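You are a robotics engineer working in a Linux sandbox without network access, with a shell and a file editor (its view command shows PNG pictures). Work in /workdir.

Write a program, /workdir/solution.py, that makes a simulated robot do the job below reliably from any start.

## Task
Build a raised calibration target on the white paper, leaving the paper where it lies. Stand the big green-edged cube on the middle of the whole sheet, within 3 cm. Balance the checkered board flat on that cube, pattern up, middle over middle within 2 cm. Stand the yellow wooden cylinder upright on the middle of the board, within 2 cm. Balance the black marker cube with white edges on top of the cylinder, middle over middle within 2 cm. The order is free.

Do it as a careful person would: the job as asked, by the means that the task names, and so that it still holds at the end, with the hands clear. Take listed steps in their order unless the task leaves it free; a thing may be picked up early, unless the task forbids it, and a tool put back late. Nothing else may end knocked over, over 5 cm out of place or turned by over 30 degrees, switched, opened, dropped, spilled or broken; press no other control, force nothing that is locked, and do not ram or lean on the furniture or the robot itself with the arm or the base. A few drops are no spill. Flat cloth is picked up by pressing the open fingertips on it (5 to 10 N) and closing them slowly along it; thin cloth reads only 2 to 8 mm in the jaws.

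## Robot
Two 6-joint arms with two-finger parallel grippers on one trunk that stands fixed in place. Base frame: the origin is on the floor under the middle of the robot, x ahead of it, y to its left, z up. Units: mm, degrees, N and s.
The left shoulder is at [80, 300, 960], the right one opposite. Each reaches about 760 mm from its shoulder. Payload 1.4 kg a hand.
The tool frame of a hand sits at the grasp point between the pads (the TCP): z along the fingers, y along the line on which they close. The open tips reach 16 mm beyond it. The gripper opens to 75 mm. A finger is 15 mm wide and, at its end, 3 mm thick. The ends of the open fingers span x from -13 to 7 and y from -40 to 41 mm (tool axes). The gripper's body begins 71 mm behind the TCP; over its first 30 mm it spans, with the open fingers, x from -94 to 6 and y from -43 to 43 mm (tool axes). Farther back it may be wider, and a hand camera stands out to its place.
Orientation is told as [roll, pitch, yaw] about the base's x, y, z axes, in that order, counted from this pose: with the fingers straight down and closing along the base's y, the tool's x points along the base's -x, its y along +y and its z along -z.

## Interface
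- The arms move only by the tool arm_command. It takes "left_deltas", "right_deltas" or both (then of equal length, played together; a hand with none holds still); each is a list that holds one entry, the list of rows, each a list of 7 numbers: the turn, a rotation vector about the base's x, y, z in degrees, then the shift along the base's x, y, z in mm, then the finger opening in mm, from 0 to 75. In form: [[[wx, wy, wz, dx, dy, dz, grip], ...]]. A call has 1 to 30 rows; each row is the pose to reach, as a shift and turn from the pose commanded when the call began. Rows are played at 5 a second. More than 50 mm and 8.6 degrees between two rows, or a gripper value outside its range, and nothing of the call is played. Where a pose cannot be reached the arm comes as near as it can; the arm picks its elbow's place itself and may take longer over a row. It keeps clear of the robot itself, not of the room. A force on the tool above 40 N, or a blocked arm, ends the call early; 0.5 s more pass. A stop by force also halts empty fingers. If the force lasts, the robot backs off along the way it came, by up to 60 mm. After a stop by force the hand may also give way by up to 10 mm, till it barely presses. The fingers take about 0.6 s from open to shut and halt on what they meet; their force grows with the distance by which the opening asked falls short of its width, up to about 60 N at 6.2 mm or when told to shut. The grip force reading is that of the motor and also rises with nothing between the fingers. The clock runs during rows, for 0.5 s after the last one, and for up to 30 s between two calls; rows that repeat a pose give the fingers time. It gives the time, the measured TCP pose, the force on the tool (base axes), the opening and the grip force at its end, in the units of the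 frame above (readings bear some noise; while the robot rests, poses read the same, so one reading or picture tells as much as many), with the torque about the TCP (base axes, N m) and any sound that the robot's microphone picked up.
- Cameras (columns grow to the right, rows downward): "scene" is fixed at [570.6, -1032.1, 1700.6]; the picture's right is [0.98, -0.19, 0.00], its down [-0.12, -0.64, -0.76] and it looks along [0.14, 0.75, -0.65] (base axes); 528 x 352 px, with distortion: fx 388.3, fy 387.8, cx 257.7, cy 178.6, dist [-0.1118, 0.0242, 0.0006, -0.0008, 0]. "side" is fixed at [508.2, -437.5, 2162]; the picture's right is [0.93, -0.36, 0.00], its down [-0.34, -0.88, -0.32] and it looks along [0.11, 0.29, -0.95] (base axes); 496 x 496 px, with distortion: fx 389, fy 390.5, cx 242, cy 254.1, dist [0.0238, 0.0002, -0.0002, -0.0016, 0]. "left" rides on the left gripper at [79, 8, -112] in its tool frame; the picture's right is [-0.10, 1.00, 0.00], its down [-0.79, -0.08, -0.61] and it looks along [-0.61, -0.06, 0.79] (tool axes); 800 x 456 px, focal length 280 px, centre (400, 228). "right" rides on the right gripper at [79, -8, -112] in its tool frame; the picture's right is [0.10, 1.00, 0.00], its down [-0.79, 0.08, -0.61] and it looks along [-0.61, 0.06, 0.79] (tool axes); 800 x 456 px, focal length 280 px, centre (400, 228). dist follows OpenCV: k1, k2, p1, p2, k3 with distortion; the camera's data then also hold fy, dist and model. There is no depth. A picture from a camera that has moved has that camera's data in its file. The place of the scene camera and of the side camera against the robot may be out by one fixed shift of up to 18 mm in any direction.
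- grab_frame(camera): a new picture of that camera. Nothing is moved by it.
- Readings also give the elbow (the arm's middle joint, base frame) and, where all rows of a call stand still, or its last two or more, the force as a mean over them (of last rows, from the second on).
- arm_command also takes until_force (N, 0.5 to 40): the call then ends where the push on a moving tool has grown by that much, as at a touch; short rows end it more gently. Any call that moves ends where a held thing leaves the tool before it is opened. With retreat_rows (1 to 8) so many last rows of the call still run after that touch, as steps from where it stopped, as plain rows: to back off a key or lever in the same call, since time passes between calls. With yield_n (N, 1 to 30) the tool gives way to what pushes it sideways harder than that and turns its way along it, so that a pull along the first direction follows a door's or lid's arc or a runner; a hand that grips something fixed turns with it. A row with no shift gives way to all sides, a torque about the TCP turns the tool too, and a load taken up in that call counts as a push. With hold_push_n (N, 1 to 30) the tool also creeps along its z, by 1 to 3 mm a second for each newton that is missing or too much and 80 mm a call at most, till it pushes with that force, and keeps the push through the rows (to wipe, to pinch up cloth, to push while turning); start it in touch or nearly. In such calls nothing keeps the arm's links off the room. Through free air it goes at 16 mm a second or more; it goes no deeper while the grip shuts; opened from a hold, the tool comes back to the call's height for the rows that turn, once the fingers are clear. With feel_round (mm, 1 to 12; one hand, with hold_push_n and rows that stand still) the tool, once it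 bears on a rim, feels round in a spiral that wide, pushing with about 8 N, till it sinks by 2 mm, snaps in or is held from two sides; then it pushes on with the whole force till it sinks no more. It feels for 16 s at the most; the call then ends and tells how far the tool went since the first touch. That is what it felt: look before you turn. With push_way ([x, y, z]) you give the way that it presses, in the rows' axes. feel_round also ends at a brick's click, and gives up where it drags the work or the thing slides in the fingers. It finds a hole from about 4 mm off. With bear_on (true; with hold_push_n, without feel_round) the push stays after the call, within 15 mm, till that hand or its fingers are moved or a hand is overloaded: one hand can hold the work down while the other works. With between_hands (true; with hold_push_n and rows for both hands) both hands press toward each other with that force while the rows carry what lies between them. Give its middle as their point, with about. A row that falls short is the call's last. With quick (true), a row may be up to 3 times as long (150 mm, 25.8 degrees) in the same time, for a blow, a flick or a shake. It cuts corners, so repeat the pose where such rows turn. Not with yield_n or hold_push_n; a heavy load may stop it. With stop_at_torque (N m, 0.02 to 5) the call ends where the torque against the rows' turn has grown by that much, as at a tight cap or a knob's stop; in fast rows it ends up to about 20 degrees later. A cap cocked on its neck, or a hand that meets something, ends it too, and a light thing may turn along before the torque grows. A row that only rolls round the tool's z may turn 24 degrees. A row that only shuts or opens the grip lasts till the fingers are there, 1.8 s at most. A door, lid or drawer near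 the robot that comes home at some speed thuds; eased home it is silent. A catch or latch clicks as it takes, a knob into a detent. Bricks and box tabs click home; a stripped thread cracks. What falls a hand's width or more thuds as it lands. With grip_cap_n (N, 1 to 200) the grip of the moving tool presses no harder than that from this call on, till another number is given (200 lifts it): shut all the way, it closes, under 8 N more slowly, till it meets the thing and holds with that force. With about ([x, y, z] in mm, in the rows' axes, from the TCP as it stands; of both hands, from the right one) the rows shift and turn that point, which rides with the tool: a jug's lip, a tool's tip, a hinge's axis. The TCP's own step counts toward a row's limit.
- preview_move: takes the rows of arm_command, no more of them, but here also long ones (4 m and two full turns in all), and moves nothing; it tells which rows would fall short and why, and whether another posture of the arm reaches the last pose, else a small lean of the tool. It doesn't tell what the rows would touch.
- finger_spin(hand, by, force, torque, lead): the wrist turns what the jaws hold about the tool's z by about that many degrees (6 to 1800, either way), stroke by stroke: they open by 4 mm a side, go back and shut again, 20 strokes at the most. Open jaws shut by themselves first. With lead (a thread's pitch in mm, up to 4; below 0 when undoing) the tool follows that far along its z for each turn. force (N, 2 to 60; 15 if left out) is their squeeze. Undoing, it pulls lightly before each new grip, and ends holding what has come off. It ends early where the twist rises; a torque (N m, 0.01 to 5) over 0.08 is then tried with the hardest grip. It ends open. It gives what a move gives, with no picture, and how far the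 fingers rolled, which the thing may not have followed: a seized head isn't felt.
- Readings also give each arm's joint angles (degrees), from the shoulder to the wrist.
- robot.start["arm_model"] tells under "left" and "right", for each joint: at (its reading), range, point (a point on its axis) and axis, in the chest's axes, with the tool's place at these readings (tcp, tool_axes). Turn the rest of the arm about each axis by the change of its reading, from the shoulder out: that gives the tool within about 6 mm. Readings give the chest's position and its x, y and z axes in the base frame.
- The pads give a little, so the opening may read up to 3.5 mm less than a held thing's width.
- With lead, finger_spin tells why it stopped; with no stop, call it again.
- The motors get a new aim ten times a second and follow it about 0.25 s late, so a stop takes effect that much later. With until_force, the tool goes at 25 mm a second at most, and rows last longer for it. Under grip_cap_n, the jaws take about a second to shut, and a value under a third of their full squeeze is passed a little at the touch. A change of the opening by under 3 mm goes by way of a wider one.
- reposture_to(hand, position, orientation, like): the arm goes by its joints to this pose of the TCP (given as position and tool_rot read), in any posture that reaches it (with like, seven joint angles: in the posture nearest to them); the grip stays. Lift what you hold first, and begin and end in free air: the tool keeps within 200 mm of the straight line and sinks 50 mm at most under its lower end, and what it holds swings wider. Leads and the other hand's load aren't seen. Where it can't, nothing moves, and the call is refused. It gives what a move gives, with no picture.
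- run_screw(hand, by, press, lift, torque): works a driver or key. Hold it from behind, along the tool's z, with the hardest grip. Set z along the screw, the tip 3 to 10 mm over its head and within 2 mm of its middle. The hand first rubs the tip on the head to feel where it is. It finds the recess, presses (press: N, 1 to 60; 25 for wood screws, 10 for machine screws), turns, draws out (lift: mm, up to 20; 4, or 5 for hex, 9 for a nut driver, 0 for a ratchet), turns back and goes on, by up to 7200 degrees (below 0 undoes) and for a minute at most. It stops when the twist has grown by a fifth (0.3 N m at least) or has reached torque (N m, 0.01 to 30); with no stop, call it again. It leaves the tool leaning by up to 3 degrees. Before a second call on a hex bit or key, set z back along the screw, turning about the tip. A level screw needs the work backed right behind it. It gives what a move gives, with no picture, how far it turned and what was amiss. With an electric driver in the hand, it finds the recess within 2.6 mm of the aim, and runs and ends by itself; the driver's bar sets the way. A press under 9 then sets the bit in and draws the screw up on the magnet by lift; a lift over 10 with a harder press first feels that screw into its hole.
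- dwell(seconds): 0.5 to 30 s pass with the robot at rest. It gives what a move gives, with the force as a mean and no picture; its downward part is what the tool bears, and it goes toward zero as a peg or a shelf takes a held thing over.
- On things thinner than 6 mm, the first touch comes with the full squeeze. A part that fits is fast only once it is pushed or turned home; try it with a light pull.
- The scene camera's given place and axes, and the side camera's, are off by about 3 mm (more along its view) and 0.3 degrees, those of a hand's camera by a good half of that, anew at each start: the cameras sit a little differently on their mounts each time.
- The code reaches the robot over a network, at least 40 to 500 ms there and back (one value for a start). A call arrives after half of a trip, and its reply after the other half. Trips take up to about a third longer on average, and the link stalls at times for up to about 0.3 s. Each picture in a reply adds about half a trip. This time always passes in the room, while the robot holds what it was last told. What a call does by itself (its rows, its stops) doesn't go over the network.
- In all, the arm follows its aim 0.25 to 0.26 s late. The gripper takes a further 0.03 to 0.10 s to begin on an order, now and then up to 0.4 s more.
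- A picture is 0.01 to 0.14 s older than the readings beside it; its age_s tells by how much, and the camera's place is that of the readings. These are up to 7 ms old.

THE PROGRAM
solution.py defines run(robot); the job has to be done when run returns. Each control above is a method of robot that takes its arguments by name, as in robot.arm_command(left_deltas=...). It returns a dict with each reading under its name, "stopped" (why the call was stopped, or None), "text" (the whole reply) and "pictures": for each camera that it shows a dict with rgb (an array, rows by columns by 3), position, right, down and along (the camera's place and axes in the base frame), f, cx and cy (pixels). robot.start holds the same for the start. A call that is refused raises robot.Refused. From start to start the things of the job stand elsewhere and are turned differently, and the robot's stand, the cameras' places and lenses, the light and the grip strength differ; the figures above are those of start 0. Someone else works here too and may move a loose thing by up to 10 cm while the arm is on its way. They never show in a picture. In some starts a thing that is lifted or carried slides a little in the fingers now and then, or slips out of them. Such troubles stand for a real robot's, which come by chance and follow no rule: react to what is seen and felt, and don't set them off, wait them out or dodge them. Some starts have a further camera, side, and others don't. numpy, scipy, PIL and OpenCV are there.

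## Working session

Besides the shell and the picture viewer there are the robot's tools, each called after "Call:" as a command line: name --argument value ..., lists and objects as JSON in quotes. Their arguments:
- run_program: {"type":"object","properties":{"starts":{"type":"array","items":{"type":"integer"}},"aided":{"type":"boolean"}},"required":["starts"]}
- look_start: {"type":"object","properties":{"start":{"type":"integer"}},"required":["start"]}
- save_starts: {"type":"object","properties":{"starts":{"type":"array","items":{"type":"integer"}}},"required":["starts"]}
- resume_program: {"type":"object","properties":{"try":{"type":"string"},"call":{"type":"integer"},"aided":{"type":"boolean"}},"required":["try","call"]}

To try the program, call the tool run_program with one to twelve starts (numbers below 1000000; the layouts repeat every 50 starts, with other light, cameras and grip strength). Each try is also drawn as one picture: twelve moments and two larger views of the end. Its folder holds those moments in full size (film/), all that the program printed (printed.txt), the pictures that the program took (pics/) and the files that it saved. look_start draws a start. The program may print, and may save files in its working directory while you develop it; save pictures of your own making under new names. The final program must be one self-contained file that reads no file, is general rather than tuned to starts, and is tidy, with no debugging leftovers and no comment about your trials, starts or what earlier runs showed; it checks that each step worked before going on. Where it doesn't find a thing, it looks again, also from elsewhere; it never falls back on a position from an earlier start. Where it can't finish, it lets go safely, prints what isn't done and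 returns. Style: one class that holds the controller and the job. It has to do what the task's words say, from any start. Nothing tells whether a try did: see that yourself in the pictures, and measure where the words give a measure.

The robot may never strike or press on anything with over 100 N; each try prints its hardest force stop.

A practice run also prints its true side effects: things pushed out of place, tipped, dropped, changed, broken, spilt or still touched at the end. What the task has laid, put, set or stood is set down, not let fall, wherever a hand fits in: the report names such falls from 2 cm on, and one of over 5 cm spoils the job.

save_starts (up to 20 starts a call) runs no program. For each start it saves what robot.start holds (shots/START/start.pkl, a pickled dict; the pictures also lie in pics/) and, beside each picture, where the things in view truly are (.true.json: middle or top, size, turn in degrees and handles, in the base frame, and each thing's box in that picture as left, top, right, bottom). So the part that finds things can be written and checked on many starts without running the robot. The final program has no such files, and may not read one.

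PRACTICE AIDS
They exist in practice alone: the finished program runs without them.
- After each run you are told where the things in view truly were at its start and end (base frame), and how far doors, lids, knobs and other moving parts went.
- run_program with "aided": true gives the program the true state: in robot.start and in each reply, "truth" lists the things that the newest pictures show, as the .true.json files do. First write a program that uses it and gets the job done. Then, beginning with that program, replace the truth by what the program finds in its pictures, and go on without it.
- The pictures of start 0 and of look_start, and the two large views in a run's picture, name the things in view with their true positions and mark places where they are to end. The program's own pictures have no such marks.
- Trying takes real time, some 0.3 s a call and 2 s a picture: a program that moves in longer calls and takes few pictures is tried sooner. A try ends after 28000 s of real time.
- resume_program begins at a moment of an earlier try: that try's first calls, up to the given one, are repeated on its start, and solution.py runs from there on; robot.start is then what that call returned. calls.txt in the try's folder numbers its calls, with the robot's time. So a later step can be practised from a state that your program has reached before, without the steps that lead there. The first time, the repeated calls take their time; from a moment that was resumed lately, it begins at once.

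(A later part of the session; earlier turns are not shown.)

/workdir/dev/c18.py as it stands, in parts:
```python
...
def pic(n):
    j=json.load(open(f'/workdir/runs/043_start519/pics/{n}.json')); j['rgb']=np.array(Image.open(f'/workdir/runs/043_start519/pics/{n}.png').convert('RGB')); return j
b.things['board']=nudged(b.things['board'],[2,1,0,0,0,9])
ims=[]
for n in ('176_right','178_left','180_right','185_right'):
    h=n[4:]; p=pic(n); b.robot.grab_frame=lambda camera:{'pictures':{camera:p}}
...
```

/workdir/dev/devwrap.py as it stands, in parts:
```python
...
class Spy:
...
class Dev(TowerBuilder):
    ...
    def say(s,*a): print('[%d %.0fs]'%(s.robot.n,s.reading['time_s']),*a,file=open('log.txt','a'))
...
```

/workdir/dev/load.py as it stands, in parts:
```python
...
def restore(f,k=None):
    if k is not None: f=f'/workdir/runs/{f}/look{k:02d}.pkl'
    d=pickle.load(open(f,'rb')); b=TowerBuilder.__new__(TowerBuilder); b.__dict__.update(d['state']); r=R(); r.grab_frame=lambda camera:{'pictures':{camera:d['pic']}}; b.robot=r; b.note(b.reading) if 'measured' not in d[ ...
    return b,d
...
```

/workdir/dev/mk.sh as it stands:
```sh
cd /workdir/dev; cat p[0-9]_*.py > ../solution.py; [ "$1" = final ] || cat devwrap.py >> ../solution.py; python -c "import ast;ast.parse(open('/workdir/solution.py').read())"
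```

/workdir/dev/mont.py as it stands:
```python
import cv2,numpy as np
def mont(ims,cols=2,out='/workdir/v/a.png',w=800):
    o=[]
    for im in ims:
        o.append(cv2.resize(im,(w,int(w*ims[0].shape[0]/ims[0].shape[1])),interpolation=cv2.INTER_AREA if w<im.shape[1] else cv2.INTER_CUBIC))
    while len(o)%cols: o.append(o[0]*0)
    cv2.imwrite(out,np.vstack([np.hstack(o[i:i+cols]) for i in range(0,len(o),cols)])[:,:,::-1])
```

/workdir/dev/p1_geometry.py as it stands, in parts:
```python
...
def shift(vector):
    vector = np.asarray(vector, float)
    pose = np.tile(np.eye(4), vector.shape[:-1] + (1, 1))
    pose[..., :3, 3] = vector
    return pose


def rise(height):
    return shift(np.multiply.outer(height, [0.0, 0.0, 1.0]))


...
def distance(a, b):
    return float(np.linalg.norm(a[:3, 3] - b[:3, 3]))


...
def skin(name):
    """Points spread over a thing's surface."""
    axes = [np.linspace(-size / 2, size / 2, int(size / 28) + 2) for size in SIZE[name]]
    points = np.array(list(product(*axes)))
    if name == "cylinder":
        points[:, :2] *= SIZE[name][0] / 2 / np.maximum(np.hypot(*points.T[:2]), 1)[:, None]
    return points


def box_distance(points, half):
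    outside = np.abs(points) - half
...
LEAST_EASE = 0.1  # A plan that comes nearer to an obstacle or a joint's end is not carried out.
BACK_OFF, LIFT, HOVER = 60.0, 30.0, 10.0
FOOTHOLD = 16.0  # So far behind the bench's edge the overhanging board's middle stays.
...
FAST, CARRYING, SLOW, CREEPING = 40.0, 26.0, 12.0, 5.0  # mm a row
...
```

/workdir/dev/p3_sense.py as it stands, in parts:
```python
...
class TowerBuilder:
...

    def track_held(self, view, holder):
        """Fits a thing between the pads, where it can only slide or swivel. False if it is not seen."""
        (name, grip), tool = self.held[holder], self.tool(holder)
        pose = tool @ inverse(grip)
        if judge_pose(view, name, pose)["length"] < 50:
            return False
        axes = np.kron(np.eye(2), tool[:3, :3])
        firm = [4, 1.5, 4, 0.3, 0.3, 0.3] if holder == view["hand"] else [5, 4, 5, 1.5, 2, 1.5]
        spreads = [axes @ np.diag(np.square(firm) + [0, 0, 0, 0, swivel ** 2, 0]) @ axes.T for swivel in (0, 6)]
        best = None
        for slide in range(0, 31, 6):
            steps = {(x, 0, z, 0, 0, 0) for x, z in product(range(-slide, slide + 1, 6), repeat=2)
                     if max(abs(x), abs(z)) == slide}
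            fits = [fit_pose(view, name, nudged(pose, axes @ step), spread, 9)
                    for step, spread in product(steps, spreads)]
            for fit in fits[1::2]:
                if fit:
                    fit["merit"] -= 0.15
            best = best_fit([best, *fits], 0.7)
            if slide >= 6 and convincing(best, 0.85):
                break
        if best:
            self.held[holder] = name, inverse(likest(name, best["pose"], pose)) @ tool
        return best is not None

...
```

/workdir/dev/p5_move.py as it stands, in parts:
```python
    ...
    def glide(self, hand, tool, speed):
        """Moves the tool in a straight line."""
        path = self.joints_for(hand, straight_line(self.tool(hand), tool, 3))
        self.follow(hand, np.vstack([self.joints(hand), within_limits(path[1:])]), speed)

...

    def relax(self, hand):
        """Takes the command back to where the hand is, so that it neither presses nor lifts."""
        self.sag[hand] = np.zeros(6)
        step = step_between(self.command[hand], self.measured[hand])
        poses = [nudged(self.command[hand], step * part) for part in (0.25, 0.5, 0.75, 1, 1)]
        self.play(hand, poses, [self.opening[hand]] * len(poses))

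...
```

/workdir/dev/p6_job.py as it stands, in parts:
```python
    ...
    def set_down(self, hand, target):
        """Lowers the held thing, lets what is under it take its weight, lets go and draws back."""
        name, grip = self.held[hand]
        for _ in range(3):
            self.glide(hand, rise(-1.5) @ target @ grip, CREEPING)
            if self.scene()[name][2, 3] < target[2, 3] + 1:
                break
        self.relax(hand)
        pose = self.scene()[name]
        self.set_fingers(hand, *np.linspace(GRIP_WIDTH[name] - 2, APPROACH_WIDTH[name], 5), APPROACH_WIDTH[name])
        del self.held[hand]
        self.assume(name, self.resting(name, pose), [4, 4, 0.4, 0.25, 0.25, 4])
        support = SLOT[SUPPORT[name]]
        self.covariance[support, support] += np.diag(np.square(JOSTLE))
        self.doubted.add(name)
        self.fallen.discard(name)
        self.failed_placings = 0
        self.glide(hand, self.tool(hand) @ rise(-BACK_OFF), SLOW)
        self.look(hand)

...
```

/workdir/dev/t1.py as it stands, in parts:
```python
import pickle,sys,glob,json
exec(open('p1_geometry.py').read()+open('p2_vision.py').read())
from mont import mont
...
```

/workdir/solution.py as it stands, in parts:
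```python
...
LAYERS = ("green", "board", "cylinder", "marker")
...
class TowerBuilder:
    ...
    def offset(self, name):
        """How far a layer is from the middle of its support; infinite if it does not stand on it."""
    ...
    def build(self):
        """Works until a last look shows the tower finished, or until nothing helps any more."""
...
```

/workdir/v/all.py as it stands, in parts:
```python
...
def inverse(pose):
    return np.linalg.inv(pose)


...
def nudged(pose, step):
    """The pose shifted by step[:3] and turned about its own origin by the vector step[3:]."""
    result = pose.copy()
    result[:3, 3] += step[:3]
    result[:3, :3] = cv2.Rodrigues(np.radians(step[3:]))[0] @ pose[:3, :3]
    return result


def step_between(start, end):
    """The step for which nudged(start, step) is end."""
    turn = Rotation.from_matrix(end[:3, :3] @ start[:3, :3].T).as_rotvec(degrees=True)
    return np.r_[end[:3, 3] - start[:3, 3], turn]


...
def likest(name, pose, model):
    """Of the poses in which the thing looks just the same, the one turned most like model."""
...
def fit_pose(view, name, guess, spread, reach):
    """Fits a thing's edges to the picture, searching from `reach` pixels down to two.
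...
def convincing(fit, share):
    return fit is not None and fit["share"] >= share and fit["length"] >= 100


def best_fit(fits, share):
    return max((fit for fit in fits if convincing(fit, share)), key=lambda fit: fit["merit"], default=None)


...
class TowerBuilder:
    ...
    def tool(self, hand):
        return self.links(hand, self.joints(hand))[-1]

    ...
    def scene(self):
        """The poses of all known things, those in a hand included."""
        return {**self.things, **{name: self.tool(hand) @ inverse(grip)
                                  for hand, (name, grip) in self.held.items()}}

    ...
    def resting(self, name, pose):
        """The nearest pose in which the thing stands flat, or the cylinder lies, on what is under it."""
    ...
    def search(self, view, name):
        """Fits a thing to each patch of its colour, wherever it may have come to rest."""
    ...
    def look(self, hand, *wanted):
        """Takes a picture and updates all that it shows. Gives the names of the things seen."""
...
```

```bash
cd /workdir; python - <<'E'
import re,glob,numpy as np,collections
rows=collections.defaultdict(list)
for f in sorted(glob.glob('runs/0[2-4]*/log.txt')):
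    name=None
    for l in open(f):
        m=re.search(r'PLAN (\w+)',l)
        if m: name=m.group(1)
        m=re.search(r'grip\[([^\]]*)\]',l)
        if m and 'look' in l:
            v=np.array([float(x) for x in re.findall(r'-?\d+\.?\d*',m.group(1))])
            if len(v)==6: rows[name].append((np.hypot(v[0],v[2]),abs(v[4]),f.split('/')[1],l.split()[2],v))
for n,r in rows.items():
    a=np.array([x[0] for x in r]); print(n,len(a),np.percentile(a,[50,90,97,99,100]).round(1))
    for x in sorted(r,key=lambda x:-x[0])[:14]: print('    ',x[2],x[3],x[4])
E
```

```text
green 410 [ 0.2  3.2  5.2  7.1 33.6]
     027_start103 look12 [29.   1.2 17.  -0.  -1.3  0.7]
     038_start254 look14 [11.9  0.2 18.5 -0.   0.5  0. ]
     036_start261 look14 [-12.4   0.7  -7.1   0.3  -0.2  -0.3]
     036_start263 look18 [-7.6 -0.1 -5.6  0.5  0.  -0.6]
     020_start72 look12 [ 5.3  0.7  4.7  0.1 -6.2 -0. ]
     038_start254 look16 [ 1.3 -0.4  6.8 -0.   0.2 -0. ]
     039_start305 look18 [ 5.6 -0.3  3.9 -0.  -3.2  0. ]
     025_start117 look12 [ 5.8  0.9  2.5  0.  -4.1  0. ]
     040_start356 look12 [ 5.7 -0.3  1.1  0.1 -3.5 -0.1]
     039_start301 look12 [ 5.5  1.   0.8  0.  -3.6 -0. ]
     036_start258 look12 [ 5.  -0.6  1.8  0.2 -3.6 -0.2]
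     025_start102 look13 [ 5.1  1.6  1.1  0.1 -4.5  0.1]
     041_start419 look12 [ 4.1  1.1  3.2  0.1 -2.6  0.2]
     036_start254 look18 [ 4.9  0.6  1.2  0.1 -0.1 -0.2]
board 288 [ 0.   6.1 11.9 22.9 30.7]
     027_start116 look24 [-10.6  -2.7  28.8   4.6  -7.2   0.8]
     027_start125 look30 [ 5.  -3.1 28.2  1.6  0.2  0. ]
     030_start210 look32 [-23.3   0.1  -3.5   0.5   0.9  -0.3]
     030_start269 look30 [10.4 -5.4 20.3  0.2 -1.3  1.3]
     025_start113 look30 [-6.5  0.  18.6  0.6 -5.8  0. ]
     025_start116 look24 [-2.6  0.9 17.7  1.1 -0.6  0.1]
     026_start170 look24 [-1.9  1.4 12.6 -0.1 -2.2 -0.3]
     027_start103 look39 [10.2 -0.2  6.5  0.2  5.  -0.2]
     026_start176 look24 [-7.7 -0.1  9.2  0.1 -5.1  0.2]
     047_start519 look30 [ 5.2 -0.7 10.7  0.1  3.2 -0.2]
     041_start419 look30 [ 7.9  1.1  7.9  0.2  5.8 -0. ]
     026_start158 look25 [ 6.3 -0.6  9.1  0.3  3.6 -0.1]
     030_start269 look32 [-8.7  1.9 -6.8  0.2 -0.4 -1. ]
     041_start420 look24 [ 2.9  0.5 10.3  0.1  2.5 -0.1]
cylinder 177 [ 0.8  3.9  6.  14.4 25.7]
     020_start25 look38 [21.3  0.1 14.3  0.2 -0.3 -0.3]
     026_start170 look32 [ 12.5  -0.   16.    0.5 -13.5  -1. ]
     020_start69 look57 [12.2 -7.5  2.7 -0.  -0.5  0.1]
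     025_start117 look60 [ 8.9 -0.8  6.3  0.1  0.  -0.1]
     020_start69 look59 [-7.2 -1.9 -0.1  0.   0.3 -0.1]
     020_start24 look32 [-6.2 -0.9 -1.  -0.   0.1  0. ]
     027_start124 look36 [ 4.9 -0.1 -2.2  0.   0.3 -0.4]
     026_start176 look32 [ 3.  -0.3  4.4 -0.1 -0.   0.1]
     027_start101 look33 [-2.8 -1.4  4.1 -0.   0.1  0. ]
     026_start107 look40 [ 3.8  4.7  2.3  0.  -0.1 -0.2]
     026_start107 look43 [ 2.9  1.5  3.3  0.1  0.2 -0.3]
     020_start57 look58 [-4.1 -6.6 -1.5 -0.   0.2  0.1]
     020_start57 look57 [ 4.1  6.8  1.4  0.   0.3 -0.2]
     026_start107 look41 [-1.8 -4.6 -3.8 -0.   0.1  0.1]
marker 152 [ 0.3  3.9  7.3 11.6 29.3]
     025_start104 look41 [17.7  0.3 23.3 -0.1 -1.1  0.4]
     026_start173 look38 [10.8 -0.   5.2 -0.  -7.6  0. ]
     020_start24 look40 [ -0.1  -1.8 -11.3   0.   -3.1  -0. ]
     020_start24 look41 [-2.4 -2.4  8.5  0.1  0.2 -0.1]
     020_start24 look38 [ 7.1 -0.1  2.   0.  -0.  -0. ]
     026_start122 look44 [ 7.1  1.2  0.9 -0.1 -0.2  0.1]
     027_start121 look42 [ 4.1 -0.4  4.6 -0.1 -6.7  0. ]
     047_start519 look51 [ 5.1  0.6  1.5  0.9 -3.   0.4]
     025_start113 look48 [ 4.4 -0.1  2.4 -0.1 -0.1  0.1]
     040_start354 look24 [ 4.4  0.1 -1.7 -0.1  0.4 -0.2]
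     027_start101 look73 [ 4.5 -0.7 -0.1  0.   0.6  0. ]
     030_start219 look50 [ 4.3 -1.   0.4 -0.1 -2.1  0.2]
     025_start111 look68 [ 3.8 -0.1  1.8 -0.1 -0.2 -0. ]
     020_start27 look45 [ 3.9  1.  -1.5 -0.  -0.  -0.1]
```

```bash
cd /workdir; grep -n -B12 -A14 "look38 " runs/020_start25/log.txt | cut -c1-230; echo; grep -n -B8 -A14 "look32 " runs/026_start170/log.txt | cut -c1-230; grep -h "Setback" runs/0[2-4]*/log.txt | sed 's/^\[[^]]*\] //' | cut -c1-70 | sort | uniq -c | sort -rn | head -30; grep -l "Setback the cylinder" runs/*/log.txt
```

```text
109-[107 227s] PLAN cylinder direct left ease 1.05 pitch 60 heading -31 offsets [4.1 0.3 inf inf] grip [ 0.  0. 20.]
110-[108 233s]    travel r miss [-3.2 -0.6  0.3 -0.4  0.2 -0.1] F [ 3. -1.  2.] w 75.1 at [ 298. -510. 1035.] el 105
111-[109 234s]    fingers l 75.0 74.9 0.0
112-[110 241s]    travel l miss [-0.5 -0.5 -2.4  0.4  0.2 -0. ] F [ 6. -4.  1.] w 74.9 at [ 543. -110. 1000.] el 61
113-[111 241s] look35 l  pap[-7.2 -1.9  0.5] boa[-7.7 -2.   0.2] cyl[-8.2 -2.8 -0. ] blu[-7.3 -3.7 -0.2]
114-[112 245s]    glide l miss [-0.5 -1.6 -1.4  0.   0.1 -0.1] F [0. 0. 1.] w 74.9 at [ 543. -110.  940.] el 72
115-[113 245s] look36 l  pap[-7.2 -1.9  0.5] gre[-7.6 -1.9  0.2] cyl[-8.3 -2.9 -0. ] blu[-7.4 -3.8 -0.2]
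116-[114 248s]    glide l miss [-0.3  0.2 -2.4  0.   0.3  0.2] F [-7.  6. -0.] w 74.9 at [ 580. -133.  915.] el 54
117-[115 248s] look37 l  pap[-7.2 -1.9  0.5] cyl[-8.2 -2.9 -0. ]
118-[116 251s]    fingers l 0 34.7 59.4
119-[117 253s]    glide l miss [-0.   0.6 -0.4 -0.1 -0.1  0. ] F [ 1. -2. -2.] w 33.9 at [ 578. -134.  943.] el 48
120-[118 258s]    travel l miss [-0.  -1.1 -1.4  0.3  0.3  0.1] F [ 6. -3.  1.] w 33.9 at [ 624.   64. 1021.] el 67
121:[119 258s] look38 l  boa[-7.8 -1.9  0.3] cyl[-5.8 -3.4  0.4]t0/1 blu[-7.3 -3.8 -0.1] grip[21.3  0.1 14.3  0.2 -0.3 -0.3]
122-[120 262s]    glide l miss [-1.1 -1.5  0.2  0.1  0.  -0.3] F [ 1.  1. -3.] w 33.9 at [ 622.   65. 1027.] el 66
123-[121 262s] look39 l  boa[-7.9 -2.   0.3] cyl[-6.2 -3.3  0. ]t0/1 blu[-7.2 -3.8 -0.2] grip[-0.   0.  -0.1  0.  -0.3 -0.1]
124-[122 267s]    glide l miss [ 0.2 -1.8 -0.4  0.1 -0.  -0.1] F [-1.  2.  2.] w 33.9 at [ 622.   64. 1015.] el 68
125-[123 269s]    unload l miss [ 0.6 -0.  -0.4 -0.2 -0.2 -0.1] F [-3.  1.  2.] w 33.9 at [ 622.   63. 1015.] el 69
126-[124 271s]    fingers l 75.0 75.1 0.1
127-[125 274s]    glide l miss [ 0.2  0.2 -1.  -0.   0.2 -0.1] F [ 5. -2.  2.] w 75.1 at [ 576.   83. 1042.] el 81
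128-[126 274s] look40 l  boa[-6.9 -3.   0.3] cyl[-5.9 -2.6  0.4] blu[-7.1 -4.  -0.2]
129-[126 274s] PLAN marker direct left ease 1.05 pitch 63 heading 1 offsets [4.  0.4 1.9 inf] grip [0. 0. 3.]
130-[127 275s]    fingers l 75.0 75.1 0.0
131-[128 278s]    travel l miss [ 0.5  0.7  0.2  0.2  0.3 -0.1] F [ 3. -4.  1.] w 75.1 at [410.  22. 970.] el 114
132-[129 278s] look41 l  pap[-7.2 -2.1  0.5] gre[-6.6 -2.1  0.2] mar[-8.2 -2.9  0.1] cyl[-5.8 -2.4  0.4] blu[-7.1 -4.1 -0.2]
133-[130 282s]    glide l miss [-2.   0.2 -1.7  0.   0.1 -0. ] F [0. 0. 2.] w 75.1 at [410.  22. 910.] el 122
134-[131 282s] look42 l  gre[-6.6 -2.2  0.2] mar[-8.2 -2.9  0.1] cyl[-5.7 -2.3  0.4] blu[-7.1 -4.2 -0.2]
135-[132 286s]    glide l miss [ 0.6 -0.5 -0.  -0.3 -0.1 -0.1] F [-3.  3.  1.] w 75.1 at [455.  23. 888.] el 118

91-[90 202s]    glide r miss [-0.2 -1.5 -0.4  0.1 -0.2 -0.6] F [2. 2. 0.] w 75.3 at [ 568. -180.  932.] el 52
92-[91 202s] look30 r  cyl[-9.5  2.3 -0.1]
93-[92 205s]    glide r miss [-0.2  0.1 -3.4 -0.1 -0.1  0.3] F [ 4.  3. -1.] w 75.3 at [ 593. -218.  910.] el 62
94-[93 207s]    glide r miss [-0.   0.2  0.1  0.3  0.2 -0.1] F [-4. -2.  1.] w 75.3 at [ 593. -218.  910.] el 60
95-[94 207s] look31 r  cyl[-9.5  2.2 -0.1]
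96-[95 210s]    fingers r 0 34.4 55.3
97-[96 213s]    glide r miss [-0.3 -1.2 -2.3 -0.2  0.6 -0.1] F [-1. -0. -2.] w 34.4 at [ 593. -218.  942.] el 53
98-[97 219s]    travel r miss [-1.2  0.6 -2.8 -0.1  0.4  0. ] F [ 2.  1. -2.] w 34.4 at [ 616.   66. 1020.] el 45
99:[98 219s] look32 r  boa[-12.1   2.4   0.3] cyl[-10.4   4.3   0. ]t12/12 grip[ 12.5  -0.   16.    0.5 -13.5  -1. ]
100-[98 219s] Setback the cylinder cannot be set down as it is held
101-[99 223s]    glide r miss [-0.1 -1.3 -4.  -0.4  0.3  0.2] F [-8. -6. -3.] w 34.4 at [ 615.   66. 1036.] el 37
102-[100 230s]    travel r miss [ 0.6 -0.3  0.  -0.  -0.   0.2] F [ 4. -1.  1.] w 34.4 at [ 412. -401.  963.] el 129
103-[101 230s] look33 r  pap gre[-11.    3.4   0.1] cyl[-8.3  1.6  0. ] blu[-8.8  2.1 -0.1] grip[-0.   0.1 -0.2  0.1  0.1 -0.1]
104-[102 234s]    glide r miss [-0.7 -1.2 -1.5  0.1  0.3 -0.1] F [-0.  1.  2.] w 34.4 at [ 412. -401.  943.] el 132
105-[103 234s] look34 r  pap gre[-11.    3.4   0.1] cyl[-7.3  1.1  0.6]t0/1 blu[-3.9  9.  -0. ] grip[-0.2 -0.2  0.4  0.1 -0.1 -0.2]
106-[104 238s]    glide r miss [ 0.8 -0.6  1.6 -0.1 -0.2  0. ] F [-2. -0.  2.] w 34.4 at [ 411. -401.  931.] el 134
107-[105 240s]    unload r miss [ 1.1 -0.5 -0.2 -0.  -0.6  0.1] F [-1.  2.  3.] w 34.4 at [ 412. -401.  933.] el 134
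108-[106 242s]    fingers r 75.0 74.8 0.0
109-[107 244s]    glide r miss [ 0.4 -0.1  0.3  0.1 -0.  -0.1] F [ 2.  0. -1.] w 74.8 at [ 365. -402.  967.] el 135
110-[108 244s] look35 r  pap gre[-11.3   3.3   0.1] cyl[-7.5  0.8  0. ] blu[-5.   8.9 -0.1]
111-[108 244s] PLAN cylinder direct right ease 1.11 pitch 76 heading 23 offsets [3.1 1.  inf inf] grip [0. 0. 8.]
112-[109 247s]    fingers r 75.0 74.8 0.0
113-[110 250s]    travel r miss [-0.2  0.2 -1.4 -0.2 -0.  -0. ] F [ 0. -1.  2.] w 74.8 at [ 378. -421.  975.] el 142
     73 Setback no way to take the green cube
     34 Setback test drop
     21 Setback the left hand is held up
     16 Setback the checkered board is not to be seen
     14 Setback no way to take the cylinder
      3 Setback the place for the green cube has moved
      2 Setback the right hand is held up
      2 Setback the paper is not where it was
      2 Setback the left hand stopped in row 3 (left hand): the force on the t
      2 Setback the left hand stopped in row 2 (left hand): the force on the t
      1 Setback the right hand stopped in row 6 (right hand): the force on the
      1 Setback the right hand stopped in row 10 (right hand): the held thing 
      1 Setback the right hand fell short
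      1 Setback the place for the checkered board has moved
      1 Setback the left hand stopped in row 8 (left hand): the force on the t
      1 Setback the cylinder cannot be set down as it is held
runs/026_start170/log.txt
```

```bash
cd /workdir; cat runs/043_start519/printed.txt; tail -60 runs/043_start519/calls.txt | cut -c1-160 | head -80; grep -c . runs/043_start519/calls.txt
```

```text
Done: the green cube is 15 mm from the middle of the paper.
Done: the checkered board is 1 mm from the middle of the green cube.
Done: the cylinder is 1 mm from the middle of the checkered board.
Done: the marker cube is 1 mm from the middle of the cylinder.
173 427.7 s arm_command
174 428.1 s grab_frame
175 436.8 s arm_command
176 437.2 s grab_frame
177 440.4 s arm_command
178 442.3 s arm_command
179 445.2 s arm_command
180 449.9 s arm_command
181 450.3 s grab_frame
182 456.9 s arm_command
183 457.4 s grab_frame
184 463.7 s arm_command
185 464.8 s arm_command
186 470.2 s arm_command
187 470.7 s grab_frame
188 474.5 s arm_command
189 474.8 s grab_frame
190 478.5 s arm_command
191 478.9 s grab_frame
192 482.2 s arm_command
193 485.0 s arm_command
194 489.6 s arm_command
195 493.9 s arm_command
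196 494.2 s grab_frame
197 499.9 s arm_command
198 500.3 s grab_frame
199 503.3 s arm_command
200 503.7 s grab_frame
201 509.6 s arm_command
202 510.1 s grab_frame
203 513.1 s arm_command
204 515.4 s arm_command
205 515.8 s grab_frame
206 522.8 s arm_command
207 524.7 s arm_command
208 527.2 s arm_command
209 530.5 s arm_command
210 531.0 s grab_frame
211 536.6 s arm_command
212 537.8 s arm_command
213 541.3 s arm_command
214 541.7 s grab_frame
215 545.1 s arm_command
216 545.5 s grab_frame
217 549.0 s arm_command
218 549.3 s grab_frame
219 552.1 s arm_command
220 555.0 s arm_command
221 559.8 s arm_command
222 560.2 s grab_frame
223 563.2 s arm_command
224 563.6 s grab_frame
225 566.8 s arm_command
226 568.8 s arm_command
227 571.3 s arm_command
228 574.6 s arm_command
229 575.0 s grab_frame
230 578.9 s arm_command
231 579.3 s grab_frame
232 584.5 s arm_command
232
```

```bash
cd /workdir/dev; mkdir -p old7; cp p[0-9]_*.py old7/; cat > c19.py <<'E'
exec(open('load.py').read())
from PIL import Image
def allfits(b,view,holder):
    (name, grip), tool = b.held[holder], b.tool(holder)
    pose = tool @ inverse(grip)
    axes = np.kron(np.eye(2), tool[:3, :3])
    firm = [4, 1.5, 4, 0.3, 0.3, 0.3] if holder == view["hand"] else [5, 4, 5, 1.5, 2, 1.5]
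    spreads = [axes @ np.diag(np.square(firm) + [0, 0, 0, 0, swivel ** 2, 0]) @ axes.T for swivel in (0, 6)]
    out=[]
    for x,z,k in product(range(-30,31,6),range(-30,31,6),(0,1)):
        f=fit_pose(view,name,nudged(pose,axes@[x,0,z,0,0,0]),spreads[k],9)
        if convincing(f,0.6): out.append((f['merit']-0.15*k,f['share'],k,step_between(pose,likest(name,f['pose'],pose)),f['pose'][2,3]-b.resting(name,f['pose'])[2,3],f['length']))
    out.sort(key=lambda o:-o[0]); shown=[]
    for o in out:
        if all(np.linalg.norm(o[3][:3]-s[3][:3])>5 for s in shown): shown.append(o)
    for o in shown[:4]: print('    m%.2f s%.2f k%d'%o[:3],o[3],'above %.0f len %d'%o[4:])
def prep(b,h):
    V={}
    th=b.track_held
    def spy(view,holder):
        allfits(b,view,holder); return th(view,holder)
    b.track_held=spy
for r,k in (('020_start25',38),('026_start170',32),('025_start117',60),('027_start103',12),('038_start254',14),('025_start104',41),('036_start261',14),('027_start116',24),('027_start125',30),('030_start269',30)):
    try:
        b,d=restore(r,k); prep(b,d['hand']); print(r,k,{h:n for h,(n,g) in b.held.items()},d['hand']); g0=dict(b.held); b.look(d['hand'],*d['wanted'])
        for h,(n,g) in b.held.items(): print('  ->',step_between(inverse(g0[h][1]),inverse(g)),b.scene()[n][:3,3]-d['truth'][n]['centre'] if n in d['truth'] else '')
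    except Exception as e: print(r,k,'ERR',repr(e))
b,d=restore('047_start519',44); prep(b,'right')
def pic(n):
    j=json.load(open(f'/workdir/runs/043_start519/pics/{n}.json')); j['rgb']=np.array(Image.open(f'/workdir/runs/043_start519/pics/{n}.png').convert('RGB')); return j
b.things['board']=nudged(b.things['board'],[2,1,0,0,0,9])
for n in ('176_right','178_left','180_right','185_right'):
    h=n[4:]; p=pic(n); b.robot.grab_frame=lambda camera:{'pictures':{camera:p}}
    print(n); g0=b.held['right'][1]; seen=b.look(h,*(['board'] if n<'179' else [])); print('  ->',seen,step_between(inverse(g0),inverse(b.held['right'][1])))
E
python c19.py
```

```text
020_start25 38 {'left': 'cylinder'} left
    m1.18 s0.92 k0 [  1.6  -0.5 -25.7  -0.5  -0.1   0. ] above 3 len 467
    m1.01 s0.79 k0 [  0.8  -0.2 -32.5  -0.3   0.1   0. ] above -4 len 375
    m0.82 s0.64 k0 [  1.   -0.2 -20.2  -0.4   0.1   0. ] above 8 len 448
    m0.79 s0.64 k0 [ 0.6  0.1 -5.3 -0.3 -0.   0. ] above 23 len 406
  -> [21.3  0.1 14.3  0.2 -0.3 -0.3] [-5.8 -3.4  0.4]
026_start170 32 {'right': 'cylinder'} right
    m0.99 s0.91 k1 [  7.4   4.5 -18.4   6.2 -12.    0. ] above 8 len 422
    m0.84 s0.70 k0 [  0.    0.7 -14.8  -0.5  -0.3   0. ] above 11 len 451
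    m0.77 s0.61 k0 [ -0.6   0.2 -20.6  -0.2  -0.2   0. ] above 5 len 461
    m0.77 s0.67 k0 [ 5.7  4.   8.1 -0.5 -0.3  0. ] above 34 len 407
  -> [ 12.5  -0.   16.    0.5 -13.5  -1. ] [-10.4   4.3   0. ]
025_start117 60 {'right': 'cylinder'} right
    m1.08 s0.88 k0 [  0.8  -0.5 -10.8  -0.2  -0.   -0. ] above 28 len 367
    m0.73 s0.61 k0 [-3.5 -2.3 -8.9 -0.3 -0.2 -0. ] above 29 len 378
    m0.58 s0.61 k1 [ -0.1  -1.  -20.9   1.   -2.7  -0. ] above 17 len 400
  -> [ 8.9 -0.8  6.3  0.1  0.  -0.1] [20.  13.2 11.1]
027_start103 12 {'left': 'green'} left
    m1.91 s1.00 k0 [ -5.1   3.6 -33.1  -0.   -1.4  -0.4] above 2 len 1002
  -> [29.   1.2 17.  -0.  -1.3  0.7] [-11.6   2.4   1.2]
038_start254 14 {'left': 'green'} left
    m2.07 s1.00 k0 [  6.4  -2.7 -20.8   0.2   0.4   0. ] above 1 len 682
  -> [11.9  0.2 18.5 -0.   0.5  0. ] [ 9.1 -0.9 -0.3]
025_start104 41 {'left': 'marker'} left
    m2.27 s1.00 k0 [ -0.9   2.4 -29.2  -0.8  -0.8  -0.4] above 1 len 577
  -> [17.7  0.3 23.3 -0.1 -1.1  0.4] [ 8.7 -0.4  0.1]
036_start261 14 {'left': 'green'} left
    m2.07 s1.00 k0 [ 4.  -1.  13.7 -0.5  0.  -0. ] above 41 len 716
    m0.98 s0.61 k1 [ -3.3   1.6  20.4  -4.6 -10.1   0.1] above 47 len 747
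  -> [-12.4   0.7  -7.1   0.3  -0.2  -0.3] [-7.8  2.4 -0.1]
027_start116 24 {'left': 'board'} right
    m1.97 s0.99 k0 [31.4 -6.9 -4.2  0.2  4.7 -7.2] above 20 len 619
    m1.41 s0.76 k0 [-0.8 -0.3  0.9  0.2  4.7 -6.7] above 25 len 673
    m1.39 s0.76 k0 [ 3.8  2.  -2.2  0.2  4.3 -7.4] above 22 len 665
    m1.31 s0.62 k0 [35.2 -0.9 -6.8  2.1  4.5 -2.8] above 18 len 607
  -> [-10.6  -2.7  28.8   4.6  -7.2   0.8] [-12.2  -0.6   2.6]
027_start125 30 {'left': 'board'} right
    m2.10 s1.00 k0 [ 16.  -23.7  -3.3   1.4   0.6   0.2] above 20 len 870
    m2.09 s1.00 k0 [ 12.7 -26.7  -1.3   1.1   1.    0.1] above 22 len 883
    m1.57 s0.82 k0 [18.2  4.6 -2.   1.2  0.7 -0.2] above 21 len 784
    m1.37 s0.80 k1 [20.9  9.  -4.   1.1  0.4  0. ] above 19 len 771
  -> [ 5.  -3.1 28.2  1.6  0.2  0. ] [-5.3  0.2 -1.9]
030_start269 30 {'left': 'board'} right
    m1.73 s0.86 k0 [21.9  6.3 -5.7  1.3 -0.1 -1.3] above 16 len 168
    m1.72 s0.85 k0 [26.  11.4 -7.4  1.6  0.1 -1.1] above 15 len 159
    m1.71 s0.84 k0 [18.1  2.8 -4.4  1.  -0.1 -1.5] above 18 len 169
    m1.70 s0.83 k0 [13.7 -1.5 -2.8  0.7 -0.  -1.5] above 19 len 171
  -> [10.4 -5.4 20.3  0.2 -1.3  1.3] [10.3 16.2 -4.3]
176_right
    m0.90 s0.78 k0 [ 2.6  0.8  3.1 -0.   0.3  0. ] above 25 len 450
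    m0.59 s0.62 k1 [ 2.2  0.5  8.6 -1.6  5.9  0. ] above 31 len 436
    m0.58 s0.62 k1 [  1.    0.2 -19.   -1.6   5.2  -0. ] above 3 len 509
    m0.55 s0.63 k1 [-5.1 -2.9 -3.9 -0.6  2.  -0. ] above 18 len 399
  -> {'cylinder'} [-3.5  0.   2.1 -0.   0.3  0.1]
178_left
    m1.07 s0.86 k0 [-1.4 -2.4 -2.  -1.2  2.  -0. ] above 24 len 100
    m0.93 s0.81 k0 [  3.2  -7.5 -20.7  -0.6   1.2  -0. ] above 5 len 102
    m0.86 s0.74 k0 [ -2.8  -1.8 -25.1  -1.2   2.4  -0. ] above 0 len 115
    m0.84 s0.72 k0 [-4.1 -0.1 -7.8 -0.9  0.9 -0. ] above 18 len 108
  -> {'board', 'green', 'paper', 'edge', 'cylinder'} [ 2.3 -1.9 -1.6  0.1  2.2 -0.6]
180_right
    m0.95 s0.85 k0 [1.6 2.4 2.6 0.3 0.5 0. ] above 10 len 447
    m0.88 s0.73 k0 [  0.    1.9 -24.9   0.3   0.1   0. ] above -18 len 331
    m0.80 s0.66 k0 [  0.    1.9 -19.6   0.3   0.1   0. ] above -12 len 343
    m0.76 s0.63 k0 [  0.3   2.  -30.    0.3   0.    0. ] above -23 len 316
  -> {'cylinder'} [-2.9  1.9  1.7 -0.1  0.4  0.4]
185_right
    m0.93 s0.77 k0 [  0.   -0.1 -26.5  -0.1  -0.2  -0. ] above -16 len 309
    m0.81 s0.67 k0 [ -0.   -0.  -19.7  -0.1  -0.2  -0. ] above -10 len 329
    m0.80 s0.66 k0 [  0.2   0.  -31.6  -0.   -0.1  -0. ] above -21 len 294
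    m0.69 s0.60 k0 [-0.2 -0.1  0.5  0.  -0.   0. ] above 11 len 447
  -> {'cylinder'} [26.1 -0.1  4.4  0.  -0.1 -0.1]
```

```bash
cd /workdir; grep -n -B14 -A16 "look60 " runs/025_start117/log.txt | cut -c1-200; echo; grep -n -B2 -A8 "look30 " runs/030_start269/log.txt | cut -c1-200
```

```text
191-[188 392s]    fingers r 75.0 74.6 0.1
192-[189 395s]    glide r miss [-0.2 -0.5 -2.2  0.   0.1 -0.1] F [ 0. -1. -1.] w 74.6 at [ 562. -272.  956.] el 67
193-[190 395s] look56 r  pap[11.7 10.1  0.5] boa[12.  11.3  0.5] cyl[16.8  9.9 -0. ]
194-[190 395s] PLAN cylinder direct right ease 1.05 pitch 55 heading 55 offsets [7.7 0.5 inf inf] grip [0. 0. 8.]
195-[191 397s]    fingers r 75.0 74.6 0.1
196-[192 403s]    travel r miss [-3.3  0.4 -5.4  0.4  0.9 -0. ] F [ 1. -1. -2.] w 74.6 at [ 561. -344.  991.] el 60
197-[193 403s] look57 r  pap[11.8 10.3  0.5] gre[15.8 11.9  0.1] mar[11.   8.  -0.3] cyl[16.8  9.3 -0.1]
198-[194 407s]    glide r miss [-0.1 -0.4 -0.9  0.1  0.2 -0.4] F [1. 0. 2.] w 74.6 at [ 561. -345.  931.] el 73
199-[195 407s] look58 r  pap[11.8 10.3  0.6] gre[15.7 11.9  0.2] mar[11.   8.  -0.4] cyl[17.   9.2 -0. ] blu[20.6  9.6 -0.3]
200-[196 411s]    glide r miss [-1.2 -0.8 -1.7  0.1  0.2  0.1] F [-0. -1.  2.] w 74.6 at [ 584. -311.  903.] el 74
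201-[197 411s] look59 r  pap[11.8 10.3  0.6] mar[10.9  8.  -0.3] cyl[17.1  9.4 -0.1] blu[20.6  9.6 -0.3]
202-[198 413s]    fingers r 0 34.5 55.3
203-[199 416s]    glide r miss [-2.   0.1 -2.6  0.   0.6 -0.1] F [ 0.  0. -3.] w 34.5 at [ 583. -312.  932.] el 70
204-[200 421s]    travel r miss [-3.5 -0.6  9.7  0.4 -1.1  0.2] F [-13.  -5.  -6.] w 34.4 at [ 644.  -76. 1010.] el 54
205:[201 421s] look60 r  cyl[20.  13.2 11.1] grip[ 8.9 -0.8  6.3  0.1  0.  -0.1]
206-[202 428s]    travel l miss [-0.6 -0.5 -2.6  0.5  0.4  0.2] F [-2.  1. -2.] w 52.0 at [ 492.   79. 1105.] el 63
207-[203 428s] look61 l  pap[11.8 10.2  0.6] boa[12.4 11.8  0.3] gre[15.3 11.6  0.3] cyl[18.   7.5 -1.7]t1/2 grip[ 1.6 -6.   2.2  0.2  0.4 -0.3]
208-[204 431s]    glide r miss [ 0.3 -1.7 -5.  -0.4  0.3 -0.2] F [ 0. -0.  2.] w 34.4 at [ 640.  -71. 1003.] el 56
209-[205 433s]    glide r miss [-1.9  0.5 -2.3  0.1  0.6 -0. ] F [ 0.  0. -2.] w 34.4 at [ 640.  -71. 1003.] el 55
210-[206 433s] look62 r  boa[12.4 11.8  0.3] cyl[14.8 12.1 -0.3]t0/1 grip[-1.4  5.9 -2.1 -0.1  0.   0.2]
211-[207 436s]    glide r miss [-0.4  0.4 -0.5  0.   0.3  0.2] F [-6. -2. -1.] w 34.4 at [ 644.  -76. 1001.] el 55
212-[208 436s] look63 r  boa[12.4 11.7  0.3] cyl[15.2 12.3 -0.3]t0/1 grip[-0.4  0.   0.4 -0.  -0.   0. ]
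213-[209 439s]    glide r miss [-0.5  0.3  0.9 -0.3 -0.3 -0.1] F [4. 2. 0.] w 34.4 at [643. -76. 989.] el 59
214-[210 441s]    unload r miss [ 0.  -0.9  0.  -0.  -0.  -0. ] F [ 2.  1. -1.] w 34.4 at [643. -76. 990.] el 59
215-[211 444s]    fingers r 75.0 75.4 0.1
216-[212 446s]    glide r miss [-1.   0.1 -2.3 -0.1  0.1  0.2] F [4. 1. 2.] w 75.4 at [ 598.  -98. 1024.] el 74
217-[213 446s] look64 r  pap[11.6 10.1  0.6] boa[12.2 11.6  0.3] cyl[15.  12.5  0.4]
218-[213 446s] PLAN marker direct right ease 1.08 pitch 68 heading -5 offsets [7.7 1.5 0.8 inf] grip [ 0.  0. 10.]
219-[214 452s]    travel l miss [ 1.7  0.1  0.4  0.  -0.1 -0.2] F [2. 1. 2.] w 52.0 at [ 308.  517. 1036.] el 104
220-[215 452s]    fingers r 75.0 75.4 0.0
221-[216 455s]    travel r miss [ 0.7 -1.  -0.1  0.3 -0.2  0.3] F [ 2.  2. -1.] w 75.4 at [421.  12. 973.] el 107

92-[91 208s] look29 l  pap[-2.9  4.2  0.5] gre[-2.5  4.1  0.4] grip[0. 0. 0. 0. 0. 0.]
93-[92 213s]    travel r miss [ 0.9 -0.1 -0.5  0.   0.1  0. ] F [-2.  1. -1.] w 74.7 at [ 489. -325. 1093.] el 70
94:[93 213s] look30 r  pap[-2.8  4.4  0.5] boa[10.3 16.2 -4.3]t2/1 gre[-2.6  4.2  0.4] cyl[ 0.1  4.2 -0. ] grip[10.4 -5.4 20.3  0.2 -1.3  1.3] edge 475.1
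95-[94 219s]    glide l miss [-1.5  0.2 -7.4  0.5  0.6  0. ] F [-3.  3.  0.] w 17.8 at [643. -81. 945.] el 59
96-[95 221s]    glide l miss [ 1.   1.2 -5.9  0.5  0.7 -0.2] F [-4.  4.  0.] w 17.8 at [643. -81. 945.] el 59
97-[96 224s]    glide l miss [-0.6  0.1 -4.8  0.3  0.5 -0.1] F [-2.  3.  1.] w 17.8 at [643. -81. 945.] el 59
98-[97 226s]    glide l miss [-0.3  0.3 -2.8  0.4  0.3  0.1] F [-4.  5.  1.] w 17.8 at [643. -81. 945.] el 59
99-[98 226s] look31 l  pap[-2.8  4.4  0.5] gre[-2.6  4.2  0.4] grip[0. 0. 0. 0. 0. 0.]
100-[99 229s]    travel r miss [ 0.6  0.5 -1.8  0.2  0.5  0.1] F [-0. -0.  1.] w 74.7 at [ 506. -305. 1122.] el 38
101-[100 229s] look32 r  pap[-2.7  4.4  0.5] boa[ 0.9  8.8 -2.4]t0/1 gre[-2.6  4.2  0.4] cyl[-0.1  4.3 -0. ] grip[-8.7  1.9 -6.8  0.2 -0.4 -1. ]
102-[101 232s]    glide l miss [-1.2 -0.2 -1.7  0.1  0.2  0.1] F [ 1. -2. -0.] w 17.8 at [651. -74. 943.] el 58
```

```bash
cd /workdir/dev; python - <<'E'
import re
def sub(f,a,b):
    s=open(f).read(); assert s.count(a)==1,(f,a,s.count(a)); open(f,'w').write(s.replace(a,b))
sub('p3_sense.py','''    def track_held(self, view, holder):
''','''    def credible(self, name, pose, fit):
        """A held thing cannot sink into its support, and the farther it has slid, the better it has to fit."""
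        return (fit is not None and fit["share"] >= 0.7 + 0.005 * distance(fit["pose"], pose)
                and fit["pose"][2, 3] > self.resting(name, shift((fit["pose"] - pose)[:3, 3] * [1, 1, 0]) @ pose)[2, 3] - 5)

    def track_held(self, view, holder):
''')
sub('p3_sense.py','''            best = best_fit([best, *fits], 0.7)
''','''            best = best_fit([best, *(fit for fit in fits if self.credible(name, pose, fit))], 0.7)
''')
sub('p3_sense.py','''        return (fit is not None and fit["share"] >= 0.7 + 0.005 * distance(fit["pose"], pose)
                and fit["pose"][2, 3] > self.resting(name, shift((fit["pose"] - pose)[:3, 3] * [1, 1, 0]) @ pose)[2, 3] - 5)
''','''        return (convincing(fit, 0.7) and fit["share"] >= 0.7 + 0.005 * distance(fit["pose"], pose)
                and fit["pose"][2, 3] > self.resting(name, pose)[2, 3] - 5)
''')
sub('p5_move.py','''    def relax(self, hand):
''','''    def feel_down(self, hand):
        """Goes on downward in short steps until the hand no longer follows."""
        for _ in range(5):
            start = self.tool(hand)
            self.glide(hand, rise(-PROBE) @ start, CREEPING)
            if self.tool(hand)[2, 3] > start[2, 3] - PROBE / 2:
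                return

    def relax(self, hand):
''')
sub('p1_geometry.py','BACK_OFF, LIFT, HOVER = 60.0, 30.0, 10.0','BACK_OFF, LIFT, HOVER, PROBE = 60.0, 30.0, 10.0, 7.0')
sub('p6_job.py','''                break
        self.relax(hand)
''','''                break
        if name == "cylinder":
            # Its plain sides show only poorly how far it has slid along its axis.
            self.feel_down(hand)
        self.relax(hand)
''')
E
python c19.py | grep -v "^    m"; python b1.py 041_* | tail -40
```

```text
020_start25 38 {'left': 'cylinder'} left
  -> [21.3  0.1 14.3  0.2 -0.3 -0.3] [-5.8 -3.4  0.4]
026_start170 32 {'right': 'cylinder'} right
  -> [ 12.5  -0.   16.    0.5 -13.5  -1. ] [-10.4   4.3   0. ]
025_start117 60 {'right': 'cylinder'} right
  -> [ 8.9 -0.8  6.3  0.1  0.  -0.1] [20.  13.2 11.1]
027_start103 12 {'left': 'green'} left
  -> [29.   1.2 17.  -0.  -1.3  0.7] [-11.6   2.4   1.2]
038_start254 14 {'left': 'green'} left
  -> [11.9  0.2 18.5 -0.   0.5  0. ] [ 9.1 -0.9 -0.3]
025_start104 41 {'left': 'marker'} left
  -> [17.7  0.3 23.3 -0.1 -1.1  0.4] [ 8.7 -0.4  0.1]
036_start261 14 {'left': 'green'} left
  -> [-12.4   0.7  -7.1   0.3  -0.2  -0.3] [-7.8  2.4 -0.1]
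027_start116 24 {'left': 'board'} right
  -> [-10.6  -2.7  28.8   4.6  -7.2   0.8] [-12.2  -0.6   2.6]
027_start125 30 {'left': 'board'} right
  -> [ 5.  -3.1 28.2  1.6  0.2  0. ] [-5.3  0.2 -1.9]
030_start269 30 {'left': 'board'} right
  -> [10.4 -5.4 20.3  0.2 -1.3  1.3] [10.3 16.2 -4.3]
176_right
  -> {'cylinder'} [-3.5  0.   2.1 -0.   0.3  0.1]
178_left
  -> {'board', 'cylinder', 'edge', 'green', 'paper'} [ 2.3 -1.9 -1.6  0.1  2.2 -0.6]
180_right
  -> {'cylinder'} [-2.9  1.9  1.7 -0.1  0.4  0.4]
185_right
  -> set() [0. 0. 0. 0. 0. 0.]
041_start410 28 l MISS board(0.8,221)
041_start414 33 l MISS board(1.0,252)
041_start415 22 l MISS board(0.8,224)
041_start415 23 l MISS board(0.8,174)
041_start415 28 l MISS board(0.8,240)
041_start417 9 l OFF cylinder [ 6.2  0.7 -0.1] t0/0 d791
041_start417 10 l OFF cylinder [ 6.1  0.6 -0.1] t0/0 d787
041_start417 21 l MISS board(0.9,235)
041_start417 22 l MISS board(0.9,186)
041_start417 27 l MISS board(0.9,243)
041_start419 33 l MISS board(1.0,257)
041_start419 36 r MISS cylinder(1.0,182)
041_start419 48 r MISS board(0.9,128)
041_start419 49 r MISS board(1.0,184)
041_start419 52 r MISS marker(1.0,137) MISS green(1.0,340)
041_start420 27 l MISS board(1.0,261)
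041_start422 21 l MISS board(0.9,235)
041_start422 22 l MISS board(0.9,186)
041_start422 27 l MISS board(0.9,245)
041_start422 31 r MISS board(0.8,341)
041_start424 26 l MISS board(0.9,235)
041_start424 27 l MISS board(0.9,186)
041_start424 32 l MISS board(0.9,245)
041_start426 24 r MISS green(0.1,427)
041_start426 27 l MISS board(0.9,246)
041_start426 35 r MISS board(0.9,319)
041_start427 25 r MISS green(0.0,520)
041_start427 28 l MISS board(1.0,260)
041_start429 33 l MISS board(1.0,243)
blue 142 mean [ 0.5 -7.8 -0.1  0.1] sd [14.2 76.5  0.1  0. ]
board 217 mean [-0.1 -0.4  0.2  0.1] sd [0.8 0.6 0.1 0. ]
board* 24 mean [-0.2 -0.1 -0.1  0.3] sd [0.9 0.6 0.5 0.2]
cylinder 224 mean [ 1.2 -0.1  0.1  0. ] sd [1.3 0.7 0.2 0. ]
cylinder* 30 mean [1.6 0.5 0.1 0.4] sd [0.9 0.7 0.4 0.2]
green 230 mean [0.  0.2 0.2 0. ] sd [0.5 0.5 0.2 0. ]
green* 26 mean [-0.   0.2 -0.3  0.5] sd [0.7 0.6 0.4 0.5]
marker 135 mean [-0.  -0.   0.1  0. ] sd [0.4 0.5 0.2 0. ]
marker* 26 mean [0.6 0.4 1.1 0.4] sd [0.7 1.1 0.6 0.2]
paper 303 mean [0.1 0.1 0.5 0.1] sd [0.5 0.4 0.1 0. ]
time [0.4 0.9 4.5]
```

```bash
cd /workdir/dev; diff <(cat old7/p[0-9]_*.py) <(cat p[0-9]_*.py); cat > feeltest.py <<'E'

class Feel(Dev):
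    def set_down(s,hand,target):
        name,grip=s.held[hand]
        if name=='cylinder':
            rng=np.random.default_rng(int(s.robot.start['pictures']['left']['rgb'].sum()))
            e=float(rng.choice([0,0,8,14,20,26])); s.say('FALSE',e)
            tool=s.tool(hand); s.held[hand]=name,inverse(rise(-e)@tool@inverse(grip))@tool
        super().set_down(hand,target)
    def feel_down(s,hand):
        z=s.tool(hand); s.say('FEEL start'); super().feel_down(hand); s.say('FEEL end',step_between(z,s.tool(hand)))
def run(robot):
    b=Feel(Spy(robot)); b.build(); b.say('END offsets',np.array([b.offset(n) for n in LAYERS]))
E
sh mk.sh; cat feeltest.py >> ../solution.py; python -c "import ast;ast.parse(open('/workdir/solution.py').read())" && echo built
```

```text
324c324
< BACK_OFF, LIFT, HOVER = 60.0, 30.0, 10.0
---
> BACK_OFF, LIFT, HOVER, PROBE = 60.0, 30.0, 10.0, 7.0
827a828,832
>     def credible(self, name, pose, fit):
>         """A held thing cannot sink into its support, and the farther it has slid, the better it has to fit."""
>         return (convincing(fit, 0.7) and fit["share"] >= 0.7 + 0.005 * distance(fit["pose"], pose)
>                 and fit["pose"][2, 3] > self.resting(name, pose)[2, 3] - 5)
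> 
846c851
<             best = best_fit([best, *fits], 0.7)
---
>             best = best_fit([best, *(fit for fit in fits if self.credible(name, pose, fit))], 0.7)
1317a1323,1330
>     def feel_down(self, hand):
>         """Goes on downward in short steps until the hand no longer follows."""
>         for _ in range(5):
>             start = self.tool(hand)
>             self.glide(hand, rise(-PROBE) @ start, CREEPING)
>             if self.tool(hand)[2, 3] > start[2, 3] - PROBE / 2:
>                 return
> 
1524a1538,1540
>         if name == "cylinder":
>             # Its plain sides show only poorly how far it has slid along its axis.
>             self.feel_down(hand)
built
```

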